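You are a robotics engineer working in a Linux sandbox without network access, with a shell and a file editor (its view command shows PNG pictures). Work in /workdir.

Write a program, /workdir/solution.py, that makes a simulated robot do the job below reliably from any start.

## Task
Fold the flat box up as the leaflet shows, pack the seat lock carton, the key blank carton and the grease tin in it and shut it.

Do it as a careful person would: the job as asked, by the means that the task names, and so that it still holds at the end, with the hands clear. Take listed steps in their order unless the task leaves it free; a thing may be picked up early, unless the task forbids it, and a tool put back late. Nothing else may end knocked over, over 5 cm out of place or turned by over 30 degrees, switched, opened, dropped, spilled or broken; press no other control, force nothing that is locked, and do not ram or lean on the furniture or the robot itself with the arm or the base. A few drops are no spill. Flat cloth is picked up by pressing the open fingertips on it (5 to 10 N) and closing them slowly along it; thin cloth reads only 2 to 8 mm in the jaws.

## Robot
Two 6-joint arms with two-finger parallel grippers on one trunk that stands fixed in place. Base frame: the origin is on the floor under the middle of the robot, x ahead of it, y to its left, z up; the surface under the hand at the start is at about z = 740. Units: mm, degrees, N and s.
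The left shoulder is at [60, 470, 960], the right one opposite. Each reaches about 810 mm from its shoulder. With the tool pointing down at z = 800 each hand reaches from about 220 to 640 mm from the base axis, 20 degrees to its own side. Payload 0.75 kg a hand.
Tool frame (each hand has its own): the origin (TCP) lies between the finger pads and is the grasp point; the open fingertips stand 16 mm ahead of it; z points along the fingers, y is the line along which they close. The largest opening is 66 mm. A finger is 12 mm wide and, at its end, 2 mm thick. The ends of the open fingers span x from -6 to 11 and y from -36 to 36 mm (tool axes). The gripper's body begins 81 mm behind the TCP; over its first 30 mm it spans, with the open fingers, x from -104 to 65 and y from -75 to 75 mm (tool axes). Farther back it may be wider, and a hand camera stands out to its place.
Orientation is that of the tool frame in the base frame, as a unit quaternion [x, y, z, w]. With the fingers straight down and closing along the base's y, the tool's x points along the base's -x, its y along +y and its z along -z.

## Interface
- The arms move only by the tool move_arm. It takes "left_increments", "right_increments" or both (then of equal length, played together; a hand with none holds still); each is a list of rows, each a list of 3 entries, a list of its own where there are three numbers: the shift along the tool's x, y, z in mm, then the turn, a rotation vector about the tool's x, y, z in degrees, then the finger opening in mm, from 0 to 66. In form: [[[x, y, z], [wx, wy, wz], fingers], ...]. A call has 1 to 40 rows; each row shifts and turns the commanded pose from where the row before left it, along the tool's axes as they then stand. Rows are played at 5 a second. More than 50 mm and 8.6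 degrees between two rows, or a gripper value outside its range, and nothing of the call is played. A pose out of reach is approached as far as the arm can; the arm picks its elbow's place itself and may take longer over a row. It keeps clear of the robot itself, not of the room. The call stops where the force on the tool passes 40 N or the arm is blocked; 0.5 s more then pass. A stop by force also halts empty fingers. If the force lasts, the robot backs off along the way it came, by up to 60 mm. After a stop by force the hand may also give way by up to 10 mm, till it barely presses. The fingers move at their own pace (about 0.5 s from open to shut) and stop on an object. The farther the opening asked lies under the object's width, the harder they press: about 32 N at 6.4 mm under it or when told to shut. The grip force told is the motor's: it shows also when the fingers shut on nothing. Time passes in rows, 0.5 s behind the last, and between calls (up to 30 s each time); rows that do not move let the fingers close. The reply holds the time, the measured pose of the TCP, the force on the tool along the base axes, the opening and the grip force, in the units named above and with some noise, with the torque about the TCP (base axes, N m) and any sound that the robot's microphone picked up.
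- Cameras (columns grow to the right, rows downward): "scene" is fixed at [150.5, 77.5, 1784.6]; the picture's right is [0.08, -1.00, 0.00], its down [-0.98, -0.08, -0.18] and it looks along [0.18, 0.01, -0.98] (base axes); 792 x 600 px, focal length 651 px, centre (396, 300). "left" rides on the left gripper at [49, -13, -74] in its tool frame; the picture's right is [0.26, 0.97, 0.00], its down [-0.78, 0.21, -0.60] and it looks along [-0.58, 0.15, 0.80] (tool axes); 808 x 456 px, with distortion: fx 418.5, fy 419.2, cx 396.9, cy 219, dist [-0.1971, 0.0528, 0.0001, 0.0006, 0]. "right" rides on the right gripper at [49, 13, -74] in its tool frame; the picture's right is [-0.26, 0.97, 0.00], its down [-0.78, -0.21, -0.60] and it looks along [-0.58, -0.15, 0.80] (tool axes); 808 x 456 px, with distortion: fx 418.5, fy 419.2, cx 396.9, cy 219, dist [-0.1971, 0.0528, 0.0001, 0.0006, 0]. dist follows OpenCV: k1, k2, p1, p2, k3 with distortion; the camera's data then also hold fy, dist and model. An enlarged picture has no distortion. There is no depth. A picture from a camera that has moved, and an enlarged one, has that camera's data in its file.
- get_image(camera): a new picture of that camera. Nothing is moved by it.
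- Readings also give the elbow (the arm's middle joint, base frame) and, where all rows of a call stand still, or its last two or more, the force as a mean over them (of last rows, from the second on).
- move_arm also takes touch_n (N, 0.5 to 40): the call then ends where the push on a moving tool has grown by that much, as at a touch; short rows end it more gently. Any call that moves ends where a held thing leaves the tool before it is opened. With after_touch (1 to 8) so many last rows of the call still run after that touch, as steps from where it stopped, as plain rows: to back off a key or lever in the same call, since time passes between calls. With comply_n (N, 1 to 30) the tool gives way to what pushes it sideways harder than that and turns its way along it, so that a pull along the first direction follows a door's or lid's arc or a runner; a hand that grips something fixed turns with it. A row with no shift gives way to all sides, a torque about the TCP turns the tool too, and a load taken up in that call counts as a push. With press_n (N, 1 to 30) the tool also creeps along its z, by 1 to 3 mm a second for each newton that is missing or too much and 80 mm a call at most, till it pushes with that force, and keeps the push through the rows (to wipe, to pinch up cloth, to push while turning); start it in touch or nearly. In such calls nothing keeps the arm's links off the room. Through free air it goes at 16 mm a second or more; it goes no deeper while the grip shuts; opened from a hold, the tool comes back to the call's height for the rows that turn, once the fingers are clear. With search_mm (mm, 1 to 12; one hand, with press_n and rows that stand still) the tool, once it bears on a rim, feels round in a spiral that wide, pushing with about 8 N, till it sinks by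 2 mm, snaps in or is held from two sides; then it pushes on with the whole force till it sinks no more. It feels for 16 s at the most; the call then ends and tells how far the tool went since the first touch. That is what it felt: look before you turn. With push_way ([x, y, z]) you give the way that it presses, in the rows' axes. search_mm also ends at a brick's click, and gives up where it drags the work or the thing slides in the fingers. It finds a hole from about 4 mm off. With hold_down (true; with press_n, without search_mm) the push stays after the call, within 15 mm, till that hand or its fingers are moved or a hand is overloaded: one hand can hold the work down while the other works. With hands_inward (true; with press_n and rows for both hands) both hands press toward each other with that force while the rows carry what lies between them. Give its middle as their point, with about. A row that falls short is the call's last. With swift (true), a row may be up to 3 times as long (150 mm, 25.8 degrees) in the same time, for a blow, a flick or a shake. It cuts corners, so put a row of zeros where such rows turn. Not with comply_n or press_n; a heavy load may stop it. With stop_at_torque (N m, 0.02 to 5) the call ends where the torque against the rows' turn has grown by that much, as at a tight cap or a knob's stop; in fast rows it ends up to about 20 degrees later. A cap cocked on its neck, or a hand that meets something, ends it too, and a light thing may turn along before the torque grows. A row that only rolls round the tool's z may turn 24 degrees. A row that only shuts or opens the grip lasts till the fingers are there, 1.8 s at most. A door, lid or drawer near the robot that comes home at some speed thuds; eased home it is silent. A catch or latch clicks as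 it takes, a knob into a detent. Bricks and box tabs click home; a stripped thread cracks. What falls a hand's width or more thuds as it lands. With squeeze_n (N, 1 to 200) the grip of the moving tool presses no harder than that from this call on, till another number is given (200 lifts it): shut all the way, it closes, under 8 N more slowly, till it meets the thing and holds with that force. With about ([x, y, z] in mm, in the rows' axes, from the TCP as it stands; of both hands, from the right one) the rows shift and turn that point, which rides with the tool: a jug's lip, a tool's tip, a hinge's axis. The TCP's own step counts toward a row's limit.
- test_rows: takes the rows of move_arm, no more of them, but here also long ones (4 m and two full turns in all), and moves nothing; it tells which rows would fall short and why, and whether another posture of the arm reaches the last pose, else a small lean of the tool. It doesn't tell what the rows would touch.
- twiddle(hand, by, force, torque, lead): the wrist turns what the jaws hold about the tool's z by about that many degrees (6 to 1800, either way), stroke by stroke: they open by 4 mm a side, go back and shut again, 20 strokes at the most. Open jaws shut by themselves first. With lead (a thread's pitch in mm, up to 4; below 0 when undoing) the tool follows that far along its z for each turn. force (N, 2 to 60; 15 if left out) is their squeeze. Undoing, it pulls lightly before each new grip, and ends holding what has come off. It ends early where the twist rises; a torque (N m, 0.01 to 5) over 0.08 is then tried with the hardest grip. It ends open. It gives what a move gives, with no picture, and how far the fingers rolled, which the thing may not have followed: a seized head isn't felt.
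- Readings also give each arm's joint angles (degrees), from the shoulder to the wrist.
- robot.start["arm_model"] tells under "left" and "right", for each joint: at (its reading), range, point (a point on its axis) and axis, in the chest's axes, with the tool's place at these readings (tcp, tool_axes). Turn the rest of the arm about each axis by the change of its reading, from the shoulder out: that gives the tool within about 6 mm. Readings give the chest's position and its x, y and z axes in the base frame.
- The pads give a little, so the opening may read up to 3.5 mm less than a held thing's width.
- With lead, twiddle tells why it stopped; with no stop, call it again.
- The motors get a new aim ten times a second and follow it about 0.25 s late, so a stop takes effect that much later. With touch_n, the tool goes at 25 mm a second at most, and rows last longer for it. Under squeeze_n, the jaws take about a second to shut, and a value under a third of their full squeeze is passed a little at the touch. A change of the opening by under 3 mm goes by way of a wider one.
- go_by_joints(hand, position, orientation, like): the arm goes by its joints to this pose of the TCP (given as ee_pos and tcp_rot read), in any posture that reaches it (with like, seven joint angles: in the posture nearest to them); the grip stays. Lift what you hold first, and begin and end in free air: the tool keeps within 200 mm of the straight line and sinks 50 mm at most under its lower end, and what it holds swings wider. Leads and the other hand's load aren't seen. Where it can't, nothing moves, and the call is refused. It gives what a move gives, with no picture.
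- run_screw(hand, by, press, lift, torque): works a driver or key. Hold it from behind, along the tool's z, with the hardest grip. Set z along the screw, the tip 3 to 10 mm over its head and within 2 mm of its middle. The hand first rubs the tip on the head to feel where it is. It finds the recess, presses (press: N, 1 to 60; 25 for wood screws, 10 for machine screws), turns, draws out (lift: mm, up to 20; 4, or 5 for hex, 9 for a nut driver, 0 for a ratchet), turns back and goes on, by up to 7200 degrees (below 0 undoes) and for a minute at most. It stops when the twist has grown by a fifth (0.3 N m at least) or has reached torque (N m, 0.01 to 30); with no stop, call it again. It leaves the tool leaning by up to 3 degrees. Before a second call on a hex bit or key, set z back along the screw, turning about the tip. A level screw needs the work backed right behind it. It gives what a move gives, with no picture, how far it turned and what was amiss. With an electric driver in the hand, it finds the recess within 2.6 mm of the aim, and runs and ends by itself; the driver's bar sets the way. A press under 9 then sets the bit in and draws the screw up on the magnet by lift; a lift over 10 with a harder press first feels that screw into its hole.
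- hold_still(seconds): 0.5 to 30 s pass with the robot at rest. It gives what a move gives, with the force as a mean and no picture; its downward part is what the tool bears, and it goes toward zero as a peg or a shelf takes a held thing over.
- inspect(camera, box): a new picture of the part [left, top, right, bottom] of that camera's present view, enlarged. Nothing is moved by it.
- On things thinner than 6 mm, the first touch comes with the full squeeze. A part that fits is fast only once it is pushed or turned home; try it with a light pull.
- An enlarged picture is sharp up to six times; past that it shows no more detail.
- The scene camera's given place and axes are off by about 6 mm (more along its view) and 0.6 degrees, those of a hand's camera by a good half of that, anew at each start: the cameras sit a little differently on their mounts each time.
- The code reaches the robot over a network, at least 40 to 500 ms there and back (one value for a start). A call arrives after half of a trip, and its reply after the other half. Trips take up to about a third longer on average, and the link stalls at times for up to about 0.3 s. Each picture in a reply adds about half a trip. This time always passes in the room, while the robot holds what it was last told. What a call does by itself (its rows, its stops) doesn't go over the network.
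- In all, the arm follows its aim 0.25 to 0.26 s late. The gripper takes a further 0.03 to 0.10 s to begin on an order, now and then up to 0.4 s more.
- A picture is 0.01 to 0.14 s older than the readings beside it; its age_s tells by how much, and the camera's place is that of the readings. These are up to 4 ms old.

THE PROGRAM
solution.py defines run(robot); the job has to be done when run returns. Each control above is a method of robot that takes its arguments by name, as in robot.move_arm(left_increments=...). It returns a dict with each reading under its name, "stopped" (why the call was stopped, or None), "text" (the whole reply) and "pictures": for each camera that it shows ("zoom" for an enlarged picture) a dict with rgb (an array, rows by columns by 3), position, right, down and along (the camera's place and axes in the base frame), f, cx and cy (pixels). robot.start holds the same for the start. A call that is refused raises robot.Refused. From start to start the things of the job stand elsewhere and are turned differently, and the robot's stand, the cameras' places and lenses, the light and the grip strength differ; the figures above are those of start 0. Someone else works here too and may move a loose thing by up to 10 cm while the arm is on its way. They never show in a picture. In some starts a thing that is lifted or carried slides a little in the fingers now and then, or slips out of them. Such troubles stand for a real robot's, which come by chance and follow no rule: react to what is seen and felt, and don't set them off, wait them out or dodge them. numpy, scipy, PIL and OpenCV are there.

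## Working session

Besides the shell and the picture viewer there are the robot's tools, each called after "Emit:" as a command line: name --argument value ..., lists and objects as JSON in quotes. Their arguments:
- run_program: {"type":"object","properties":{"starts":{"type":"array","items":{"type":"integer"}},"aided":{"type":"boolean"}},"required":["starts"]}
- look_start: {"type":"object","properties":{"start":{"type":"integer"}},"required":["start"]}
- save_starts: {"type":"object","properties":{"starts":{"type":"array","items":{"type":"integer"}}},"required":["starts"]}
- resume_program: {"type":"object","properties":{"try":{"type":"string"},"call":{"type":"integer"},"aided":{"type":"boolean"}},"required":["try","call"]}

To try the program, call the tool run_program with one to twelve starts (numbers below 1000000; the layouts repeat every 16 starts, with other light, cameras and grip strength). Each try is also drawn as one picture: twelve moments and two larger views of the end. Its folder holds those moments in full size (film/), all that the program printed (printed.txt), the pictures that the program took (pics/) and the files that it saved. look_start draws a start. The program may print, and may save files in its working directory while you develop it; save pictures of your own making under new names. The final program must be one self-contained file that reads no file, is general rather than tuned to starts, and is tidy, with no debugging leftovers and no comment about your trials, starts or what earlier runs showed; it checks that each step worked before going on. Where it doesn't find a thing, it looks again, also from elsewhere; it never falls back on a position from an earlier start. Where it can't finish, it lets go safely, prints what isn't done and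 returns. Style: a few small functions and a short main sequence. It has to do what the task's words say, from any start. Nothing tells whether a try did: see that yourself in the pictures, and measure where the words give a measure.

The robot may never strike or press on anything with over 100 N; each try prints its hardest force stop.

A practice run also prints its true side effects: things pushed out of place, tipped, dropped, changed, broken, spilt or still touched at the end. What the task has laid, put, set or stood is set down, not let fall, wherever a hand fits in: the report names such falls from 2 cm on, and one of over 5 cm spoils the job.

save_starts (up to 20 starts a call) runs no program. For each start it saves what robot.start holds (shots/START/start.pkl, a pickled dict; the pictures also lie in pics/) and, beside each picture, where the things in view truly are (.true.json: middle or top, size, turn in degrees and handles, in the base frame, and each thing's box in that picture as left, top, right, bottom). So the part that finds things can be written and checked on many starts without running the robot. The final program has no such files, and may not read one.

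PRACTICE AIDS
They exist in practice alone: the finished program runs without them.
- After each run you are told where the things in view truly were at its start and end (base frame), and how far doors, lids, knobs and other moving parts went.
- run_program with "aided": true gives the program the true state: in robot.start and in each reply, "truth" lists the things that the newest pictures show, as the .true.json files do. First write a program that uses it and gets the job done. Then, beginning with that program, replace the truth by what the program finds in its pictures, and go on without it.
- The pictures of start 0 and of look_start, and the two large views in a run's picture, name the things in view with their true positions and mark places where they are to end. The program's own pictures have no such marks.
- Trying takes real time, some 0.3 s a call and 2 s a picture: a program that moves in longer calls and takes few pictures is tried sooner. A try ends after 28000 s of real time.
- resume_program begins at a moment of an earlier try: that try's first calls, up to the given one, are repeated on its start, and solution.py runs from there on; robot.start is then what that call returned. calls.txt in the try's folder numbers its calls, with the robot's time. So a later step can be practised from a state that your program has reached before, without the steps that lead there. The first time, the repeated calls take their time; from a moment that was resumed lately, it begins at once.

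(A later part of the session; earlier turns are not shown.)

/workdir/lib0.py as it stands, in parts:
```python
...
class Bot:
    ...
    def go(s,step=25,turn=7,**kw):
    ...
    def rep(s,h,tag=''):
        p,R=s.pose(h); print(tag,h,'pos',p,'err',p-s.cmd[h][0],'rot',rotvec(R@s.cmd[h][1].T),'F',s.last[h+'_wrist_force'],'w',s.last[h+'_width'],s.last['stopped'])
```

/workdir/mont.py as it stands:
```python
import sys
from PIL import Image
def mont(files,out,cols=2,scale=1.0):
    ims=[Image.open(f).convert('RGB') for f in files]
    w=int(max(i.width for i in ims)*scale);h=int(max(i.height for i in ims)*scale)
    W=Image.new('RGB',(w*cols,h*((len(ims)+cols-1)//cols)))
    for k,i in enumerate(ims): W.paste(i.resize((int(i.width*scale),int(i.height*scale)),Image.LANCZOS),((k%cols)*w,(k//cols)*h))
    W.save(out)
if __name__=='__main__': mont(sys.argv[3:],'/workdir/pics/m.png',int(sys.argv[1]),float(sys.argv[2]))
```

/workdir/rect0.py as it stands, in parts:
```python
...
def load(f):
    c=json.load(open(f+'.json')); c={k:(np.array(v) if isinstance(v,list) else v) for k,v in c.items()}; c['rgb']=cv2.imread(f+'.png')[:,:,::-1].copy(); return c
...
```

View /workdir/pics/m.png

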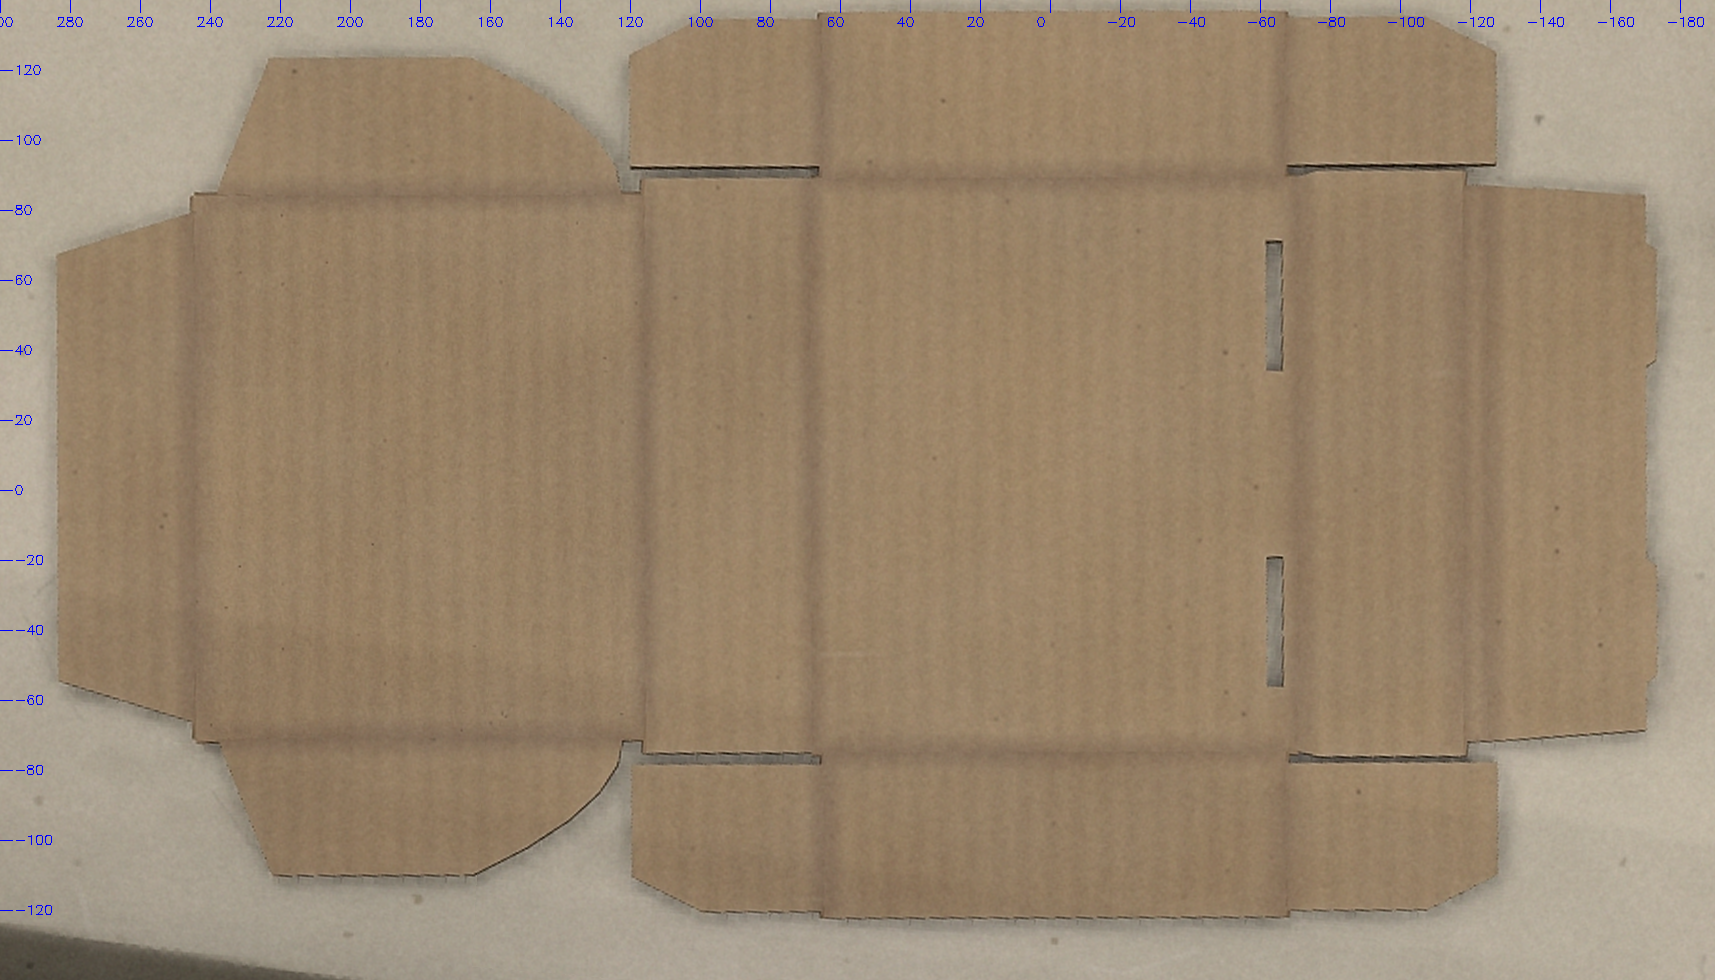

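```bash
cd /workdir
cat > kin.py <<'E'
import numpy as np, cv2, time, pickle
from scipy.spatial.transform import Rotation as Rot
np.set_printoptions(precision=1,suppress=True,linewidth=200)
def rot(v): return Rot.from_rotvec(np.radians(v)).as_matrix()
def rotvec(R): return np.degrees(Rot.from_matrix(R).as_rotvec())
def Rx(a): c,s=np.cos(np.radians(a)),np.sin(np.radians(a)); return np.array([[1,0,0],[0,c,-s],[0,s,c]])
def Ry(a): c,s=np.cos(np.radians(a)),np.sin(np.radians(a)); return np.array([[c,0,s],[0,1,0],[-s,0,c]])
def Rz(a): c,s=np.cos(np.radians(a)),np.sin(np.radians(a)); return np.array([[c,-s,0],[s,c,0],[0,0,1]])
DOWN=np.diag([-1.,1,-1])
SIGN={'left':-1,'right':1}
LIM=np.array([[-175,175],[-104,70],[2,178],[-175,175],[-105,126],[-175,175]],float)
TOOL=np.array([[0,0,1.],[0,1,0],[-1,0,0]])
def fk(h,q,full=False):
    s=SIGN[h]; S=np.array([60,-470*s,960.])
    R1=Rz(s*q[0]); R2=R1@Ry(q[1]); E=S+R2@[60,0,300]; R3=R2@Ry(q[2]-90); W=E+R3@[300,0,0]
    R4=R3@Rx(s*q[3]); R5=R4@Ry(q[4]); R6=R5@Rx(s*q[5]); p=W+R6@[200,0,0]
    if full: return p,R6@TOOL,[S,S,E,W,W,W],[s*R1[:,2],R2[:,1],R3[:,1],s*R4[:,0],R5[:,1],s*R6[:,0]]
    return p,R6@TOOL
def ik(h,p,R,flip=False):
    s=SIGN[h]; d=np.array(p)-200*R[:,2]-[60,-470*s,960.]
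    az=np.degrees(np.arctan2(d[1],d[0])); r=np.hypot(d[0],d[1]); L=np.linalg.norm(d); a=np.hypot(60,300)
    if L>a+300-1: return None
    el=np.degrees(np.arctan2(d[2],r)); al=np.degrees(np.arccos((a*a+L*L-300**2)/(2*a*L))); be=np.degrees(np.arccos((300**2+L*L-a*a)/(2*300*L)))
    q2=90-el-al-11.31; pitch=be-el; q3=pitch+90-q2
    M=(Rz(az)@Ry(pitch)).T@R@TOOL.T
    q5=np.degrees(np.arccos(np.clip(M[0,0],-1,1))); q4=np.degrees(np.arctan2(M[1,0],-M[2,0])); q6=np.degrees(np.arctan2(M[0,1],M[0,2]))
    if flip: q5=-q5;q4=(q4+360)%360-180;q6=(q6+360)%360-180
    return np.array([s*az,q2,q3,s*q4,q5,s*q6])
def margin(h,p,R):
    q=ik(h,p,R)
    return -99 if q is None else min((q-LIM[:,0]).min(),(LIM[:,1]-q).min())
E
python3 - <<'E'
exec(open('kin.py').read())
for s in range(4):
    d=pickle.load(open(f'shots/{s}/start.pkl','rb'))
    for h in SIGN:
        q=np.delete(d[h+'_joint angles'],2); p,R=fk(h,q); Rr=Rot.from_quat(d[h+'_tcp_rot']).as_matrix()
        c=d['pictures'][h]
        print(h,p-d[h+'_ee_pos'],rotvec(R@Rr.T),ik(h,d[h+'_ee_pos'],Rr)-q, Rr.T@(c['position']-d[h+'_ee_pos']),np.round(Rr.T@c['along'],3).tolist(),np.round(Rr.T@c['right'],3).tolist(),c['f'],c['cx'],c['cy'],c['dist'][:2].tolist())
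E
cat kin.py > solution.py; sed -n '/^class Bot/,$p' lib0.py >> solution.py; cat >> solution.py <<'E'
def run(robot):
    b=Bot(robot); rng=np.random.default_rng(1)
    box=[t for t in robot.start['truth'] if t['name']=='flat box'][0]; C=np.array(box['centre'])
    b.go(left=([250,480,1000],DOWN,66),right=([250,-480,1000],DOWN,66))
    log=[]
    r=robot.get_image(camera='scene'); log.append(('scene',b.last,r))
    for h in ('right','left'):
        n=0; s=SIGN[h]
        while n<24:
            look=C+[rng.uniform(-50,50),rng.uniform(-80,120),0]
            t=rng.uniform(0,50); a=rng.uniform(0,2*np.pi)
            R=rot([t*np.cos(a),t*np.sin(a),0])@Rz(s*rng.uniform(-60,150))@DOWN
            ax=R@np.array([-.45,-.1*s,.88])
            if ax[2]>-.6: continue
            p=look-ax*rng.uniform(170,290)-R@[49,13*s,-74]
            if p[2]<830 or p[0]>470 or p[0]<260 or margin(h,p,R)<10 or ik(h,p,R)[4]<25 or (p-200*R[:,2])[0]>520 or (p-150*R[:,2])[0]<200: continue
            p0,R0=b.cmd[h]; rv=rotvec(R0.T@R)
            if min(margin(h,p0+(p-p0)*k,R0@rot(rv*k)) for k in np.linspace(0,1,30))<6: continue
            qs=np.array([ik(h,p0+(p-p0)*k,R0@rot(rv*k)) for k in np.linspace(0,1,30)])
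            if np.abs(np.diff(qs,axis=0)).max()>15: continue
            b.go(**{h:(p,R,66)}); b.go(**{h:(p,R,66)}); 
            r=robot.get_image(camera=h); log.append((h,b.last,r,b.cmd[h])); n+=1
            if b.last['stopped'] or n<3: b.rep(h)
        b.go(**{h:([250,-480*s,1000],DOWN,66)})
    pickle.dump(log,open('cal.pkl','wb'))
E
```

```text
left [ 0.6 -0.2 -0.3] [ 0.   0.  -0.1] [ 0.  -0.1  0.1  0.   0.   0.1] [ 48.3 -13.6 -73.8] [-0.576, 0.153, 0.803] [0.257, 0.966, 0.001] 418.5 396.9 219.0 [-0.1971, 0.0528]
right [ 0.4  0.3 -1. ] [-0.1  0.  -0. ] [ 0.  -0.2  0.1  0.  -0.  -0. ] [ 48.2  12.8 -73.7] [-0.577, -0.154, 0.802] [-0.256, 0.967, 0.002] 418.5 396.9 219.0 [-0.1971, 0.0528]
left [ 0.3 -0.3 -0.2] [-0.1  0.  -0.1] [ 0.  -0.   0.  -0.1  0.1  0.1] [ 49.2 -11.9 -73.5] [-0.576, 0.151, 0.803] [0.254, 0.967, 0.001] 418.5 396.9 219.0 [-0.1971, 0.0528]
right [ 0.4  0.3 -0.1] [0.  0.  0.1] [-0.  -0.1  0.1 -0.  -0.   0.1] [ 49.   12.9 -74.2] [-0.577, -0.152, 0.803] [-0.257, 0.967, -0.001] 418.5 396.9 219.0 [-0.1971, 0.0528]
left [ 0.3  0.1 -0.4] [0.1 0.  0. ] [ 0.  -0.1  0.1  0.  -0.1 -0. ] [ 49.3 -11.9 -73.4] [-0.577, 0.154, 0.802] [0.257, 0.967, -0.0] 418.5 396.9 219.0 [-0.1971, 0.0528]
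right [ 0.4 -0.2 -0.8] [-0.1  0.1 -0. ] [ 0.  -0.1  0.   0.  -0.   0. ] [ 49.1  12.9 -73.9] [-0.577, -0.154, 0.802] [-0.256, 0.967, 0.001] 418.5 396.9 219.0 [-0.1971, 0.0528]
left [ 0.1 -0.3 -0.5] [-0.  0.  0.] [ 0.  -0.2  0.2 -0.  -0.1 -0. ] [ 48.4 -13.8 -73.5] [-0.576, 0.154, 0.803] [0.257, 0.966, -0.001] 418.5 396.9 219.0 [-0.1971, 0.0528]
right [ 0.3 -0.2 -0.1] [-0.  0. -0.] [ 0.  -0.1  0.1  0.  -0.   0. ] [ 48.   12.9 -74. ] [-0.576, -0.153, 0.803] [-0.256, 0.967, 0.0] 418.5 396.9 219.0 [-0.1971, 0.0528]
```

Emit:
run_program --starts '[0]' --aided true

```text
start 0: the program ran to its end; ended at 198 s after 148 calls; force stops 0; side effects: none; picture: runs/004_start0/film.png
truly, at the start (base frame, mm): flat box middle [374.0, 86.0, 741.0], turned 9.0 degrees; seat lock carton middle [328.0, -274.0, 751.0], turned -96.0 degrees; flat box inside top [374.0, 88.0, 743.0], turned 9.0 degrees; key blank carton middle [487.0, -122.0, 749.0], turned 166.0 degrees; grease tin middle [358.0, 450.0, 750.0], turned -23.0 degrees; flat box inner wall middle [397.0, -58.0, 741.0], turned to 0.0 degrees (shut 90.0, open 0.0); flat box wall top middle [393.0, -32.0, 741.0], turned to -0.0 degrees (shut 90.0, open 0.0); flat box left front ear middle [285.0, -24.0, 741.0], turned to -0.0 degrees (shut 90.0, open 0.0); flat box front wall middle [389.0, -5.0, 741.0], turned to -0.0 degrees (shut 90.0, open 0.0); flat box lid middle [345.0, 264.0, 741.0], turned to 0.0 degrees (shut 90.0, open 0.0); flat box back wall middle [359.0, 178.0, 741.0], turned to -0.0 degrees (shut 90.0, open 0.0); flat box left side middle [270.0, 70.0, 741.0], turned to -0.0 degrees (shut 90.0, open 0.0); flat box right front ear middle [493.0, 9.0, 741.0], turned to -0.0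 degrees (shut 90.0, open 0.0); flat box right lid wing middle [438.0, 282.0, 741.0], turned to 0.0 degrees (shut 90.0, open 0.0); flat box left lid wing middle [251.0, 252.0, 741.0], turned to 0.0 degrees (shut 90.0, open 0.0); flat box right back ear middle [463.0, 194.0, 741.0], turned to 0.0 degrees (shut 90.0, open 0.0)
truly, at the end (base frame, mm): flat box middle [374.0, 86.0, 741.0], turned 9.0 degrees; seat lock carton middle [328.0, -274.0, 751.0], turned -96.0 degrees; flat box inside top [374.0, 88.0, 743.0], turned 9.0 degrees; key blank carton middle [487.0, -122.0, 749.0], turned 166.0 degrees; grease tin middle [358.0, 450.0, 750.0], turned -23.0 degrees; flat box lid flap middle [332.0, 346.0, 741.0], turned to 0.0 degrees (shut 90.0, open 0.0); flat box left lid wing middle [251.0, 252.0, 741.0], turned to 0.0 degrees (shut 90.0, open 0.0); flat box lid middle [345.0, 264.0, 741.0], turned to 0.0 degrees (shut 90.0, open 0.0); flat box right lid wing middle [438.0, 282.0, 741.0], turned to 0.0 degrees (shut 90.0, open 0.0); flat box left back ear middle [256.0, 161.0, 741.0], turned to 0.0 degrees (shut 90.0, open 0.0); flat box back wall middle [359.0, 178.0, 741.0], turned to -0.0 degrees (shut 90.0, open 0.0); flat box right back ear middle [463.0, 194.0, 741.0], turned to 0.0 degrees (shut 90.0, open 0.0)
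truly, parts that move: flat box inner wall turns from 90 (shut) to 0 (open) degrees: 0 at the start, 0 to 0 on the way, 0 at the end; flat box wall top turns from 90 (shut) to 0 (open) degrees: -0 at the start, -0 to -0 on the way, -0 at the end; flat box left front ear turns from 90 (shut) to 0 (open) degrees: -0 at the start, -0 to -0 on the way, -0 at the end; flat box front wall turns from 90 (shut) to 0 (open) degrees: -0 at the start, -0 to -0 on the way, -0 at the end; flat box lid turns from 90 (shut) to 0 (open) degrees: 0 at the start, 0 to 0 on the way, 0 at the end; flat box back wall turns from 90 (shut) to 0 (open) degrees: -0 at the start, -0 to -0 on the way, -0 at the end; flat box left side turns from 90 (shut) to 0 (open) degrees: -0 at the start, -0 to -0 on the way, -0 at the end; flat box right front ear turns from 90 (shut) to 0 (open) degrees: -0 at the start, -0 to -0 on the way, -0 at the end
 right pos [284.9  57.4 855.2] err [ 1.5 -0.1  2.8] rot [-0.  -0.3 -0. ] F [-4.6, -15.8, -0.2] w 65.9 None
 right pos [385.2   4.8 877.2] err [ 0.8 -0.3  3.1] rot [-0.1  0.1 -0.2] F [-9.6, -11.9, -1.1] w 65.9 None
 left pos [462.4 239.1 898.6] err [-1.4  0.   1.1] rot [-0.1  0.1  0.3] F [-11.8, 7.2, -1.5] w 65.9 None
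 left pos [406.4 138.8 841.5] err [-0.1 -1.4 -4.7] rot [ 0.4  0.2 -0.4] F [4.5, -3.8, -2.1] w 65.9 None
```

```bash
cd /workdir; ls runs/004_start0; ls *.pkl; cat > model.py <<'E'
# ---- blank model: name -> (parent, point on hinge, hinge axis, outline in the flat blank's frame)
def _sym(pts): return pts+[(-x,y) for x,y in pts[::-1]]
PANELS={
 'base':(None,None,None,_sym([(81.5,-69.1),(81.5,69.2)])),
 'front':('base',(0,-69.1),(-1,0),_sym([(83.2,-116),(83.2,-69.1)])),
 'top':('front',(0,-116),(-1,0),_sym([(79,-122.9),(79,-116)])),
 'inner':('top',(0,-122.9),(-1,0),_sym([(26,-167),(28,-170.3),(60,-170.3),(62,-167),(76,-167),(79,-122.9)])),
 'back':('base',(0,69.2),(1,0),_sym([(81.5,69.2),(81.5,116.2)])),
 'lid':('back',(0,116.2),(1,0),_sym([(77.8,116.2),(77.8,244)])),
 'flap':('lid',(0,244),(1,0),_sym([(72,244),(60.6,282.6)])),
}
for s,n in ((1,'+'),(-1,'-')):
    m=lambda pts:[(s*x,y) for x,y in pts][::s]
    PANELS['side'+n]=('base',(s*81.5,0),(0,-s),m([(81.5,-66.3),(128.5,-66.3),(128.5,66.3),(81.5,66.3)]))
    PANELS['fear'+n]=('side'+n,(0,-65.7),(-1,0),m([(84.6,-125),(117,-125),(126.8,-105.5),(126.8,-65.7),(84.6,-65.7)]))
    PANELS['bear'+n]=('side'+n,(0,65.7),(1,0),m([(84.6,65.7),(126.8,65.7),(126.8,100.6),(117,120.2),(84.6,120.2)]))
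    PANELS['wing'+n]=('lid',(s*76.9,0),(0,-s),m([(76.9,122.8),(84,123.7),(92.4,128.8),(101,137.6),(108.5,149.5),(116,165),(116,222.3),(76.9,237)]))
HALF=_h=[(26,-167),(28,-170.3),(60,-170.3),(62,-167),(76,-167),(79,-122.9),(79,-116),(83.2,-116),(84.6,-116),(84.6,-125),(117,-125),(126.8,-105.5),(126.8,-66.3),(128.5,-66.3),(128.5,66.3),(126.8,66.3),(126.8,100.6),(117,120.2),(84.6,120.2),(84,123.7),(92.4,128.8),(101,137.6),(108.5,149.5),(116,165),(116,222.3),(77.8,236.7),(77.8,244),(72,244),(60.6,282.6)]
OUTLINE=np.array(_sym(HALF),float)
def project(c,P,T=None):
    pos,R=T if T is not None else cam_pose(c)
    d=(P-pos)@R; z=np.maximum(d[...,2],1e-3); x=d[...,0]/z; y=d[...,1]/z
    if 'dist' in c:
        k1,k2,p1,p2,k3=c['dist']; r=np.minimum(x*x+y*y,3); g=1+r*(k1+r*(k2+r*k3))
        x,y=x*g+2*p1*x*y+p2*(r+2*x*x),y*g+p1*(r+2*y*y)+2*p2*x*y
    return np.stack([c['cx']+c['f']*x-.5,c['cy']+c.get('fy',c['f'])*y-.5],-1)
def cam_pose(c):
    u,_,v=np.linalg.svd(np.stack([c['right'],c['down'],c['along']],1)); return np.array(c['position'],float),u@v
E
cat > v1.py <<'E'
exec(open('kin.py').read()); exec(open('model.py').read())
log=pickle.load(open('runs/004_start0/cal.pkl','rb'))
P=np.c_[OUTLINE,0*OUTLINE[:,0]]@Rz(9.15).T+[374,86,742.8]
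P=np.concatenate([np.linspace(a,b,6) for a,b in zip(P,np.roll(P,-1,0))])
ims=[]
for e in log[1::4]:
    c=e[2]['pictures'][e[0]]; im=c['rgb'].copy()
    cv2.polylines(im,[np.round(project(c,P)).astype(np.int32)],True,(0,255,0),1); ims.append(cv2.resize(im,None,fx=.66,fy=.66,interpolation=cv2.INTER_AREA))
cv2.imwrite('pics/m.png',np.vstack([np.hstack(ims[i:i+3]) for i in range(0,12,3)])[:,:,::-1])
E
python3 v1.py
```

```text
cal.pkl
calls.txt
film
film.png
pics
printed.txt
solution.pyls: cannot access '*.pkl': No such file or directory
```

View /workdir/pics/m.png

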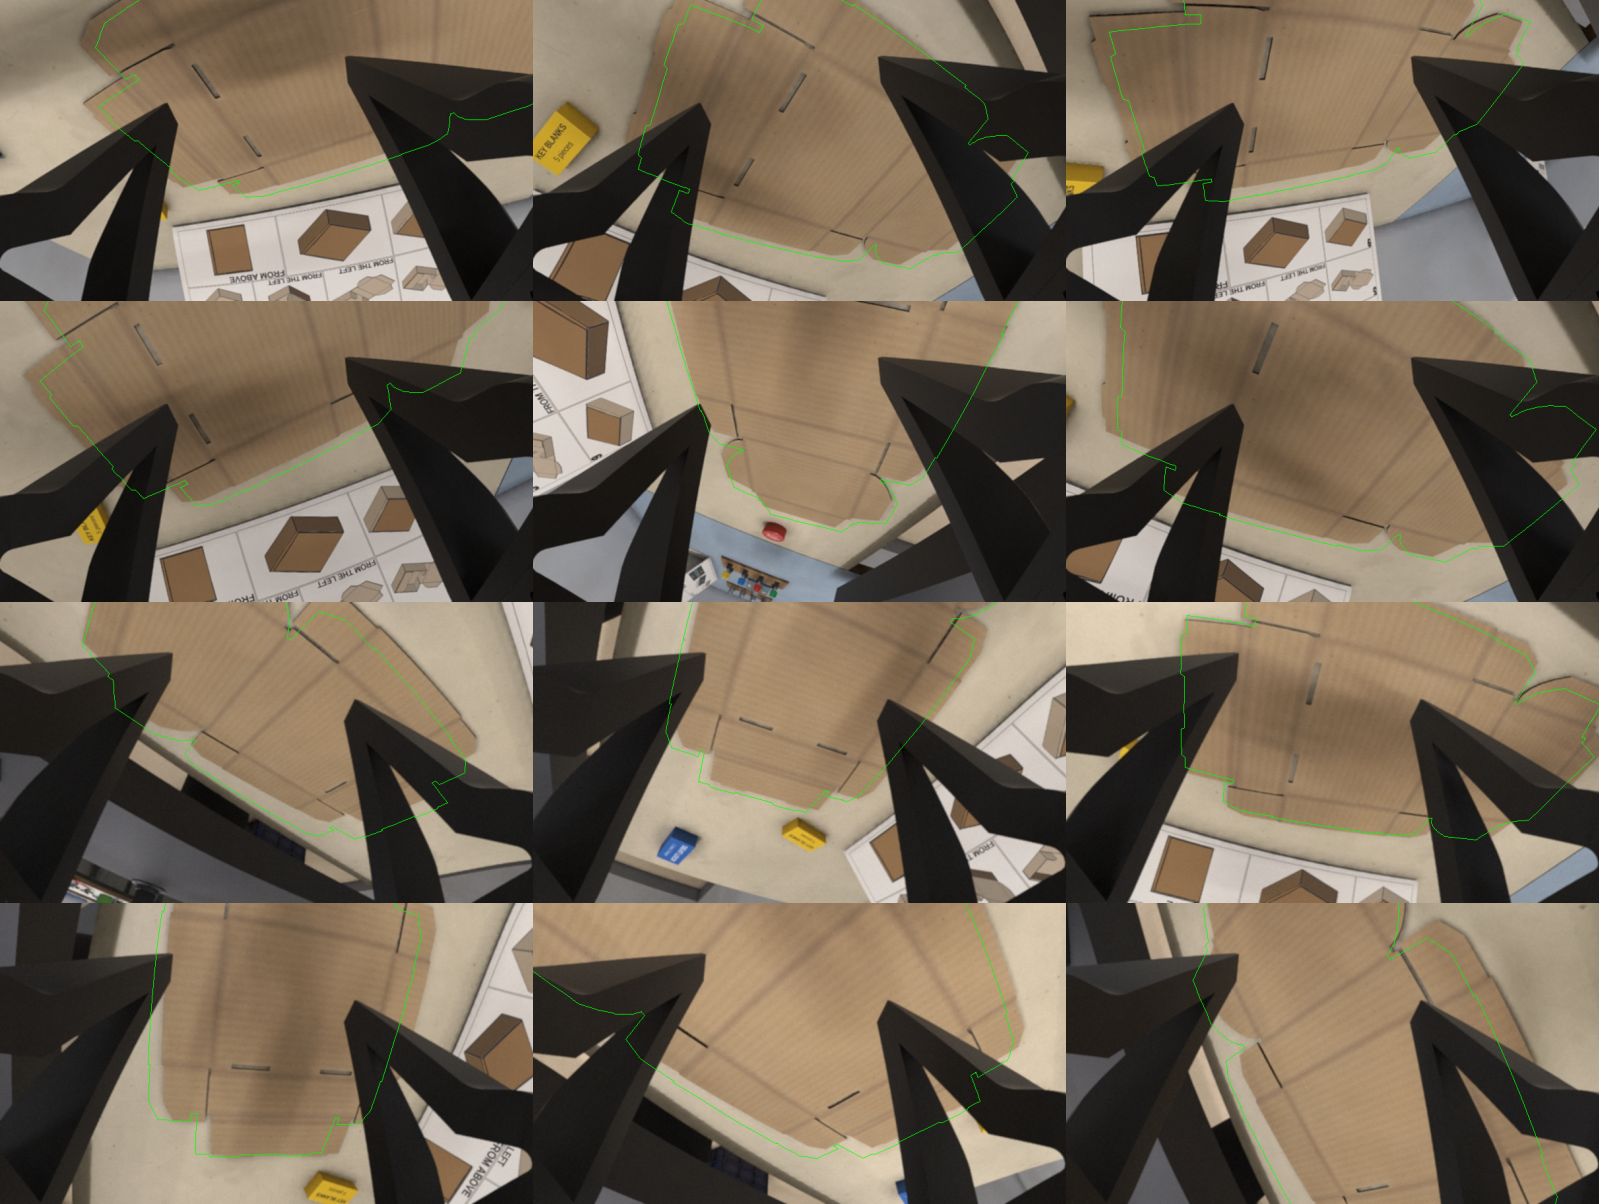

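```bash
cd /workdir; cat > vis.py <<'E'
from scipy.optimize import least_squares
from scipy import ndimage
def prepare(c):
    if 'tan' not in c:
        g=cv2.GaussianBlur(c['rgb'].astype(np.float32),(0,0),.8)
        c['tan']=np.log((g[...,0]+4)/(g[...,2]+4))
        v=g[...,0]; c['dark']=cv2.dilate((v<.42*np.percentile(v,75)).astype(np.uint8),np.ones((3,3))).astype(np.float32)
    return c
def sample(im,uv,out=0):
    uv=uv.astype(np.float32); return cv2.remap(im,uv[...,0],uv[...,1],cv2.INTER_LINEAR,borderMode=cv2.BORDER_CONSTANT,borderValue=out)
def edge_samples(poly,step=5,trim=1.5):
    P=[];N=[]
    for a,b in zip(poly,np.roll(poly,-1,0)):
        L=np.linalg.norm(b-a)
        if L<5: continue
        t=(b-a)/L
        for s in np.linspace(trim+.5,L-trim-.5,max(1,int(L/step))+1): P.append(a+t*s); N.append([t[1],-t[0]])
    return np.array(P),np.array(N)
EP,EN=edge_samples(OUTLINE)
for s in (1,-1):
    p,n=edge_samples(np.array([(s*44.8+a,b) for a,b in ((-18.4,-64.5),(-18.4,-59.7),(18.4,-59.7),(18.4,-64.5))]))
    #EP=np.vstack([EP,p]);EN=np.vstack([EN,n])
EP=np.c_[EP,0*EP[:,0]];EN=np.c_[EN,0*EN[:,0]]
def find_edges(c,T,P,N,reach):
    prepare(c); uv=project(c,P,T); tg=project(c,P+np.cross([0,0,1],N),T)-uv
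    n=np.stack([tg[:,1],-tg[:,0]],1); n/=np.linalg.norm(n,axis=1)[:,None]+1e-9
    n*=np.sign(((project(c,P+N,T)-uv)*n).sum(1))[:,None]
    s=np.arange(-reach-6,reach+7.); G=uv[:,None]+n[:,None]*s[None,:,None]
    t=sample(c['tan'],G); d=sample(c['dark'],G,1)
    k=np.array([-1,-1,-1,-1,0,1,1,1,1.])/4
    g=-ndimage.correlate1d(t,k,axis=1); bad=ndimage.maximum_filter1d(d,9,axis=1)>.2
    g=g[:,5:-5]; bad=bad[:,5:-5]; s=s[5:-5]
    pk=(g[:,1:-1]>=g[:,:-2])&(g[:,1:-1]>g[:,2:])&~bad[:,1:-1]
    sc=np.where(pk,g[:,1:-1]*(1-.4*np.abs(s[1:-1])/reach),0); i=sc.argmax(1)+1; r=np.arange(len(P))
    a,b,e=g[r,i-1],g[r,i],g[r,i+1]; off=s[i]+np.clip(.5*(a-e)/(a-2*b+e-1e-9),-1,1)
    ok=(sc.max(1)>.07)&(((P-T[0])@T[1][:,2])>20)
    return uv+n*off[:,None],n,ok
def flat_points(pose,cam):
    R=Rz(pose[2]); P=EP@R.T+[pose[0],pose[1],742.8]; N=EN@R.T
    P[:,2]-=2.8*(((cam-P)*N).sum(1)>0); return P,N
def fit_camera(c,pose,T,reaches=(50,35,20,10,5,4),prior=(8,3)):
    T0=T; x=np.zeros(6); mk=lambda x:(T0[0]+x[:3],rot(x[3:])@T0[1])
    for reach in reaches:
        P,N=flat_points(pose,mk(x)[0]); q,n,ok=find_edges(c,mk(x),P,N,reach)
        f=lambda x:np.r_[((project(c,P[ok],mk(x))-q[ok])*n[ok]).sum(1),x[:3]/prior[0]*reach/8,x[3:]/prior[1]*reach/8]
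        r=least_squares(f,x,loss='cauchy',f_scale=reach/6); x=r.x
    return mk(x),(P[ok],q[ok],n[ok]),r.fun[:-6]
E
cat > v2.py <<'E'
exec(open('kin.py').read()); exec(open('model.py').read()); exec(open('vis.py').read())
log=pickle.load(open('runs/004_start0/cal.pkl','rb'))
pose=(374,86,9.15); out=[]
for e in log[1:]:
    c=e[2]['pictures'][e[0]]; T0=cam_pose(c); T,m,res=fit_camera(c,pose,T0)
    h=e[0]; p=np.array(e[1][h+'_ee_pos']); dR=T[1]@T0[1].T; pt=T[0]+dR@(p-T0[0])
    q=np.delete(e[1][h+'_joint angles'],2)
    out.append((h,q,p,Rot.from_quat(e[1][h+'_tcp_rot']).as_matrix(),T0,T,m,{k:v for k,v in c.items() if k not in('rgb','tan','dark')},res))
    if len(out)%3==0: print(h[0],len(res),'%.2f'%np.median(np.abs(res)),'dp',pt-p,'dr',rotvec(dR),q.round())
pickle.dump(out,open('fits0.pkl','wb'))
E
time python3 v2.py
```

```text
r 150 0.14 dp [-1.8  8.  -0.1] dr [ 0.7 -1.9  1.5] [ 52.  40.  76.  23.  62. -32.]
r 80 0.50 dp [-17.7   1.9 -60.7] dr [  4.  -17.8   1.2] [ 53.  37.  82.  20.  57. -23.]
r 149 0.20 dp [-1.4  7.   2.2] dr [ 0.8 -2.4  1.8] [ 60.  25. 101.  18.  29.   9.]
r 85 0.14 dp [1.1 5.8 0.5] dr [ 1.3 -2.   2.1] [62. 50. 54.  9. 58. 33.]
r 131 0.18 dp [-0.2  6.6  3.2] dr [ 0.7 -1.9  1.7] [63. 35. 78.  1. 42. 73.]
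r 172 0.15 dp [-3.4 10.2  1.3] dr [ 0.4 -1.3  2.1] [ 60.  36.  68. -10.  69. -25.]
r 149 0.19 dp [-1.8  9.6 -0.5] dr [ 1.  -1.6  1.8] [63. 50. 52.  2. 77. 13.]
r 93 0.15 dp [-2.5  9.6  2.8] dr [ 0.8 -1.3  2.7] [ 66.  28.  94. -20.  39.  44.]
l 127 0.17 dp [ 1.2 -3.7  2.2] dr [-0.9  0.6 -1.8] [ 41.  17. 116.  10.  37. -68.]
l 213 0.19 dp [6.5 2.1 1. ] dr [-4.  -0.3 -1.5] [32. 36. 74. 38. 90. 34.]
l 167 0.21 dp [3.6 5.3 0.1] dr [-0.9  1.5 -2.7] [63. 40. 65. -1. 77. 74.]
l 74 0.11 dp [8.3 1.1 2. ] dr [-0.6 -0.7 -1.3] [ 45.  14. 118.  31.  26.   2.]
l 107 0.13 dp [ 5.9 -0.7 -0.4] dr [-2.4  1.2 -1.9] [ 39.  20. 100.  11.  71.  23.]
l 117 0.20 dp [ 6.1 -1.9  2.4] dr [-2.9 -0.  -1.8] [ 36.  20. 103.  28.  65. -20.]
l 119 0.21 dp [-3.8 -2.  -3.7] dr [-2.2  4.  -2. ] [ 44.  55.  43. -16. 114. -88.]
l 148 0.27 dp [ 2.2  5.8 -0.4] dr [-0.8  1.2 -2.6] [56. 31. 81. -1. 69. 84.]
real	0m2.034s
user	0m1.956s
sys	0m0.248s
```

```bash
cd /workdir; cat > v3.py <<'E'
exec(open('kin.py').read()); exec(open('model.py').read()); exec(open('vis.py').read())
import sys
np.set_printoptions(precision=2,suppress=True,linewidth=200)
F=pickle.load(open(sys.argv[1],'rb'))
def grav(h,q):
    p,R,O,A=fk(h,q,True); S,E,W=O[0],O[2],O[3]
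    ms=[(1,.8,(S+E)/2),(2,.55,(E+W)/2+(W-E)*.1),(4,.9,W+R[:,2]*80-R[:,0]*8)]
    return np.array([sum(m*np.cross(c-O[j],[0,0,-9.81e-3])@A[j] for k,m,c in ms if k>=j or (k==4)) for j in range(6)])
def model(h,e,x,use,prev):
    _,q,p,R,T0,T,m,c,res=e
    dq=x[:6].copy()
    if 'g' in use: dq+=x[12:18]*grav(h,q)
    if 'b' in use: dq+=x[18:24]*np.sign(q-prev)
    if 's' in use: dq+=x[24:30]*(q-[45,30,80,0,70,0])/57.3
    if 'h' in use: dq+=x[36:42]*np.sin(np.radians(q))+x[42:48]*np.cos(np.radians(q))
    p0,R0=fk(h,q); p1,R1=fk(h,q+dq); dR=R1@R0.T; pt=p+p1-p0; Rt=dR@R
    if 'o' in use: pt=pt+x[30:33]+np.cross(np.radians(x[33:36]),pt-[60,-470*SIGN[h],830]); Rt=rot(x[33:36])@Rt
    return pt+Rt@(R.T@(T0[0]-p)+x[6:9]),Rt@rot(x[9:12])@R.T@T0[1]
for h in ('right','left'):
    A=[e for e in F if e[0]==h]; prev=[A[0][1]]+[e[1] for e in A[:-1]]
    G=[(e,pv) for e,pv in zip(A,prev) if np.median(np.abs(e[8]))<.3 and len(e[8])>70 and np.linalg.norm(e[5][0]-e[4][0])<25]
    for use in ('','g','gb','gs','go','gh','gbso'):
        def f(x):
            r=[]
            for e,pv in G:
                P,q,n=e[6]; T=model(h,e,x,use,pv); r.append(((project(e[7],P[::3],T)-q[::3])*n[::3]).sum(1))
            return np.concatenate(r+[x*.05])
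        r=least_squares(f,np.zeros(48),loss='soft_l1',max_nfev=25); x=r.x
        er=[]
        for e,pv in G:
            T=model(h,e,x,use,pv); l=e[4][1].T@(e[2]-e[4][0]); er.append(np.r_[T[0]+T[1]@l-e[5][0]-e[5][1]@l,rotvec(T[1]@e[5][1].T)])
        print(h,len(G),use,'px %.2f'%np.median(np.abs(r.fun[:-48])),'tcp err rms',np.sqrt(np.mean(np.square(er),0)))
        if use in('g','gbso'): print('   off',x[:6],'cam',x[6:12],'g',x[12:18],*(('\n   b',x[18:24],'s',x[24:30],'o',x[30:36]) if len(use)>2 else ()))
E
time python3 v3.py fits0.pkl
```

```text
right 21  px 0.51 tcp err rms [1.23 0.96 0.64 0.18 0.27 0.16]
right 21 g px 0.45 tcp err rms [1.23 0.99 0.68 0.17 0.29 0.17]
   off [ 0.69 -0.4   0.11 -0.85 -1.43 -4.18] cam [-4.15  4.12  0.89 -0.09 -0.02  3.1 ] g [-0.    0.02  0.06  0.44 -0.09  4.93]
right 21 gb px 0.44 tcp err rms [1.25 0.98 0.72 0.17 0.3  0.17]
right 21 gs px 0.37 tcp err rms [1.22 0.94 0.73 0.16 0.28 0.21]
right 21 go px 0.22 tcp err rms [0.84 0.86 0.51 0.13 0.19 0.14]
right 21 gh px 0.37 tcp err rms [1.18 0.96 0.71 0.16 0.27 0.22]
right 21 gbso px 0.23 tcp err rms [0.84 0.81 0.52 0.13 0.19 0.15]
   off [-2.02 -0.65  0.41 -0.94 -1.38 -0.54] cam [-3.27 -0.32 -1.86 -0.23  0.04 -1.  ] g [-0.    0.02 -0.13 -0.3  -0.3  -0.33] 
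   b [-0.    0.   -0.    0.   -0.01  0.03] s [-0.07 -0.19 -0.18  0.09 -0.12  0.02] o [-7.48  1.37 -3.46 -0.39  0.06  2.18]
left 24  px 0.43 tcp err rms [0.96 1.13 0.48 0.13 0.21 0.11]
left 24 g px 0.35 tcp err rms [0.96 1.04 0.49 0.14 0.21 0.11]
   off [-0.77 -0.37 -0.12  1.93  0.31 -5.64] cam [-5.66  0.59  0.73  0.12 -0.17 -1.69] g [ 0.    0.03  0.08  0.03 -0.03  0.75]
left 24 gb px 0.36 tcp err rms [0.93 1.02 0.49 0.15 0.21 0.11]
left 24 gs px 0.34 tcp err rms [0.89 1.02 0.46 0.14 0.2  0.13]
left 24 go px 0.31 tcp err rms [0.74 0.88 0.48 0.11 0.19 0.1 ]
left 24 gh px 0.34 tcp err rms [0.89 1.03 0.46 0.15 0.2  0.13]
left 24 gbso px 0.30 tcp err rms [0.76 0.78 0.48 0.11 0.2  0.11]
   off [ -1.11   0.64  -0.15   1.99   0.25 -11.96] cam [-7.44 -4.67 -1.21  0.11 -0.13 -8.26] g [-0.   -0.04  0.04 -0.51 -0.75 -1.38] 
   b [ 0.    0.01 -0.01  0.   -0.    0.  ] s [-0.02 -0.12 -0.24 -0.13 -0.3  -0.  ] o [ 1.47  2.   -1.96 -0.26 -0.36 -0.6 ]
real	1m38.025s
user	2m4.695s
sys	0m0.085s
```

```bash
cd /workdir
cat > cal.py <<'E'
def true_fk(h,q,x):
    p,R=fk(h,np.asarray(q)+x[:6]); B=rot(x[9:12]); S=np.array([60,-470*SIGN[h],830.])
    return S+B@(p-S)+x[6:9],B@R
def to_true(h,p,R,x):
    return true_fk(h,ik(h,p,R),x)
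def to_read(h,p,R,x):
    B=rot(x[9:12]); S=np.array([60,-470*SIGN[h],830.])
    q=ik(h,S+B.T@(np.asarray(p)-S-x[6:9]),B.T@R)
    if q is None: raise ValueError(f'out of reach {h} {p}')
    return fk(h,q-x[:6])
E
cat > v4.py <<'E'
for f in ('kin','model','vis','cal'): exec(open(f+'.py').read())
import sys
np.set_printoptions(precision=2,suppress=True,linewidth=200)
F=pickle.load(open(sys.argv[1],'rb')); X={}
sig=np.array([2]*6+[5]*3+[.5]*3+[3.3]*3+[.35]*3)
for h in ('right','left'):
    G=[e for e in F if e[0]==h and np.median(np.abs(e[8]))<.3 and len(e[8])>70 and np.linalg.norm(e[5][0]-e[4][0])<25]
    def f(x):
        r=[]
        for e in G:
            _,q,p,R,T0,T,m,c,res=e; pt,Rt=to_true(h,p,R,x)
            T=pt+Rt@(R.T@(T0[0]-p)+x[12:15]),Rt@rot(x[15:18])@R.T@T0[1]
            P,q,n=m; r.append(((project(c,P[::3],T)-q[::3])*n[::3]).sum(1))
        return np.concatenate(r+[x/sig*1.5])
    r=least_squares(f,np.zeros(18),loss='soft_l1',max_nfev=25); print(h,np.median(np.abs(r.fun)),r.x); X[h]=r.x.round(3).tolist()
open('cal0.py','w').write('CAL={h:np.array(v) for h,v in %r.items()}\n'%X)
E
python3 v4.py fits0.pkl
cat > bot.py <<'E'
SHORT={'flat box':'box','flat box inner wall':'inner','flat box wall top':'top','flat box front wall':'front','flat box back wall':'back','flat box lid':'lid','flat box lid flap':'flap'}
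for a,n in (('left','-'),('right','+')):
    for k,v in (('side','side'),('front ear','fear'),('back ear','bear'),('lid wing','wing')): SHORT[f'flat box {a} {k}']=v+n
class Bot:
    def __init__(s,robot,cal):
        s.r=robot; s.last=robot.start; s.cal=cal
        s.raw={h:s.read(h) for h in SIGN}; s.w={h:robot.start[h+'_width'] for h in SIGN}
        s.cmd={h:s.pose(h) for h in SIGN}
    def read(s,h): return np.array(s.last[h+'_ee_pos'],float),Rot.from_quat(s.last[h+'_tcp_rot']).as_matrix()
    def pose(s,h): return to_true(h,*s.read(h),s.cal[h])
    def play(s,paths,**kw):
        n=max(len(v) for v in paths.values())
        for i in range(0,n,40):
            a={}
            for h,path in paths.items():
                rows=[]
                for p,R,w in (path+path[-1:]*n)[i:min(n,i+40)]:
                    pr,Rr=to_read(h,p,R,s.cal[h]); p0,R0=s.raw[h]
                    rows.append([(R0.T@(pr-p0)).tolist(),rotvec(R0.T@Rr).tolist(),float(w)]); s.raw[h]=pr,Rr; s.cmd[h]=np.array(p,float),R; s.w[h]=w
                a[h+'_increments']=rows
            s.last=s.r.move_arm(**a,**kw)
            if s.last['stopped']:
                print('STOP',s.last['stopped'])
                for h in paths: s.raw[h]=s.read(h); s.cmd[h]=s.pose(h)
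                break
        return s.last
    def line(s,a,b,w,step=25,turn=7):
        (p0,R0),(p,R)=a,b; rv=rotvec(R0.T@R); p=np.array(p,float)
        n=int(np.ceil(max(1,np.linalg.norm(p-p0)/step,np.linalg.norm(rv)/turn)))
        return [(p0+(p-p0)*k/n,R0@rot(rv*k/n),w) for k in range(1,n+1)]
    def go(s,h,p,R=None,w=None,step=25,turn=7,**kw):
        return s.play({h:s.line(s.cmd[h],(p,s.cmd[h][1] if R is None else R),s.w[h] if w is None else w,step,turn)},**kw)
    def rep(s,h,tag=''):
        p,R=s.pose(h); snd=[l for l in s.last['text'].split('\n') if ':' not in l or 'sound' in l or 'heard' in l]
        print(tag,h[0],'err',p-s.cmd[h][0],'rot',rotvec(R@s.cmd[h][1].T),'F',s.last[h+'_wrist_force'],'w',s.last[h+'_width'],*snd)
    def state(s,tag='',box=None):
        r=s.r.inspect(camera='scene',box=box) if box else s.r.get_image(camera='scene'); T={SHORT.get(t['name'],t['name']):t for t in r['truth']}
        b=T.get('box',{}); print(tag,b.get('centre'),b.get('yaw'),b.get('tilt'),' '.join(f"{k}:{t['now']:.0f}" for k,t in sorted(T.items()) if 'now' in t and abs(t['now'])>.6)); return T
def park(b,h): b.go(h,[260,-480*SIGN[h],1000],Rz(0)@DOWN,66)
E
cat > e1.py <<'E'
def run(robot):
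    b=Bot(robot,CAL); log=[]
    park(b,'left')
    c=robot.start['pictures']['scene']; p=np.array([430,-100,1000.]); ray=p-c['position']; ray/=np.linalg.norm(ray)
    z=np.array([.6,.8,0]); z-=ray*(z@ray); z/=np.linalg.norm(z)
    for roll,w in ((0,66),(0,0),(90,0),(-90,0)):
        R=np.stack([ray,np.cross(z,ray),z],1)@Rz(roll)
        b.go('right',p,R,w); b.go('right',p,R,w)
        u,v=project(c,p-60*z); r=robot.inspect(camera='scene',box=[u-110,v-85,u+110,v+85]); log.append((b.pose('right'),r['pictures']['zoom']))
    pickle.dump(log,open('fing.pkl','wb'))
    park(b,'right')
    C=np.array([374,86,740.]); B=Rz(9.15); W=lambda *v:C+B@np.array(v,float)
    Z=[230,130,560,380]
    # left presses on base
    RL=B@rot([-30,0,0])@DOWN
    tip=lambda R,P,y=0: P-R@[2.5,y,16]
    b.go('left',tip(RL,W(0,40,60)),RL,0); b.go('left',tip(RL,W(0,40,8))); b.rep('left')
    for zz in (3,0,-4,-8): b.go('left',tip(RL,W(0,40,zz))); b.rep('left',f'z{zz}')
    RR=B@rot([45,0,0])@DOWN
    b.go('right',tip(RR,W(0,-185,60),-34),RR,66); 
    for zz in (8,3,0,-3): b.go('right',tip(RR,W(0,-185,zz),-34)); b.rep('right',f'z{zz}')
    b.state('down',Z)
    for y,zz in ((-172,-3),(-165,-3),(-160,-3),(-155,-3),(-150,0),(-145,5)):
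        b.go('right',tip(RR,W(0,y,zz),-34),step=3); b.rep('right',f'y{y}'); b.state('',Z)
E
cat kin.py model.py cal.py cal0.py bot.py e1.py > solution.py
```

```text
right 0.23411206538215268 [ 0.17  0.04 -0.09 -0.91 -1.44 -1.46 -6.91  1.65 -1.59 -0.03 -0.21  0.01 -3.73  0.27 -0.3  -0.25  0.05 -0.04]
left 0.3097867006922413 [-0.51  0.23 -0.08  2.03  0.31 -3.73  1.22  2.07 -0.03 -0.15 -0.29  0.03 -5.54  1.67  0.74  0.13 -0.16  0.03]
```

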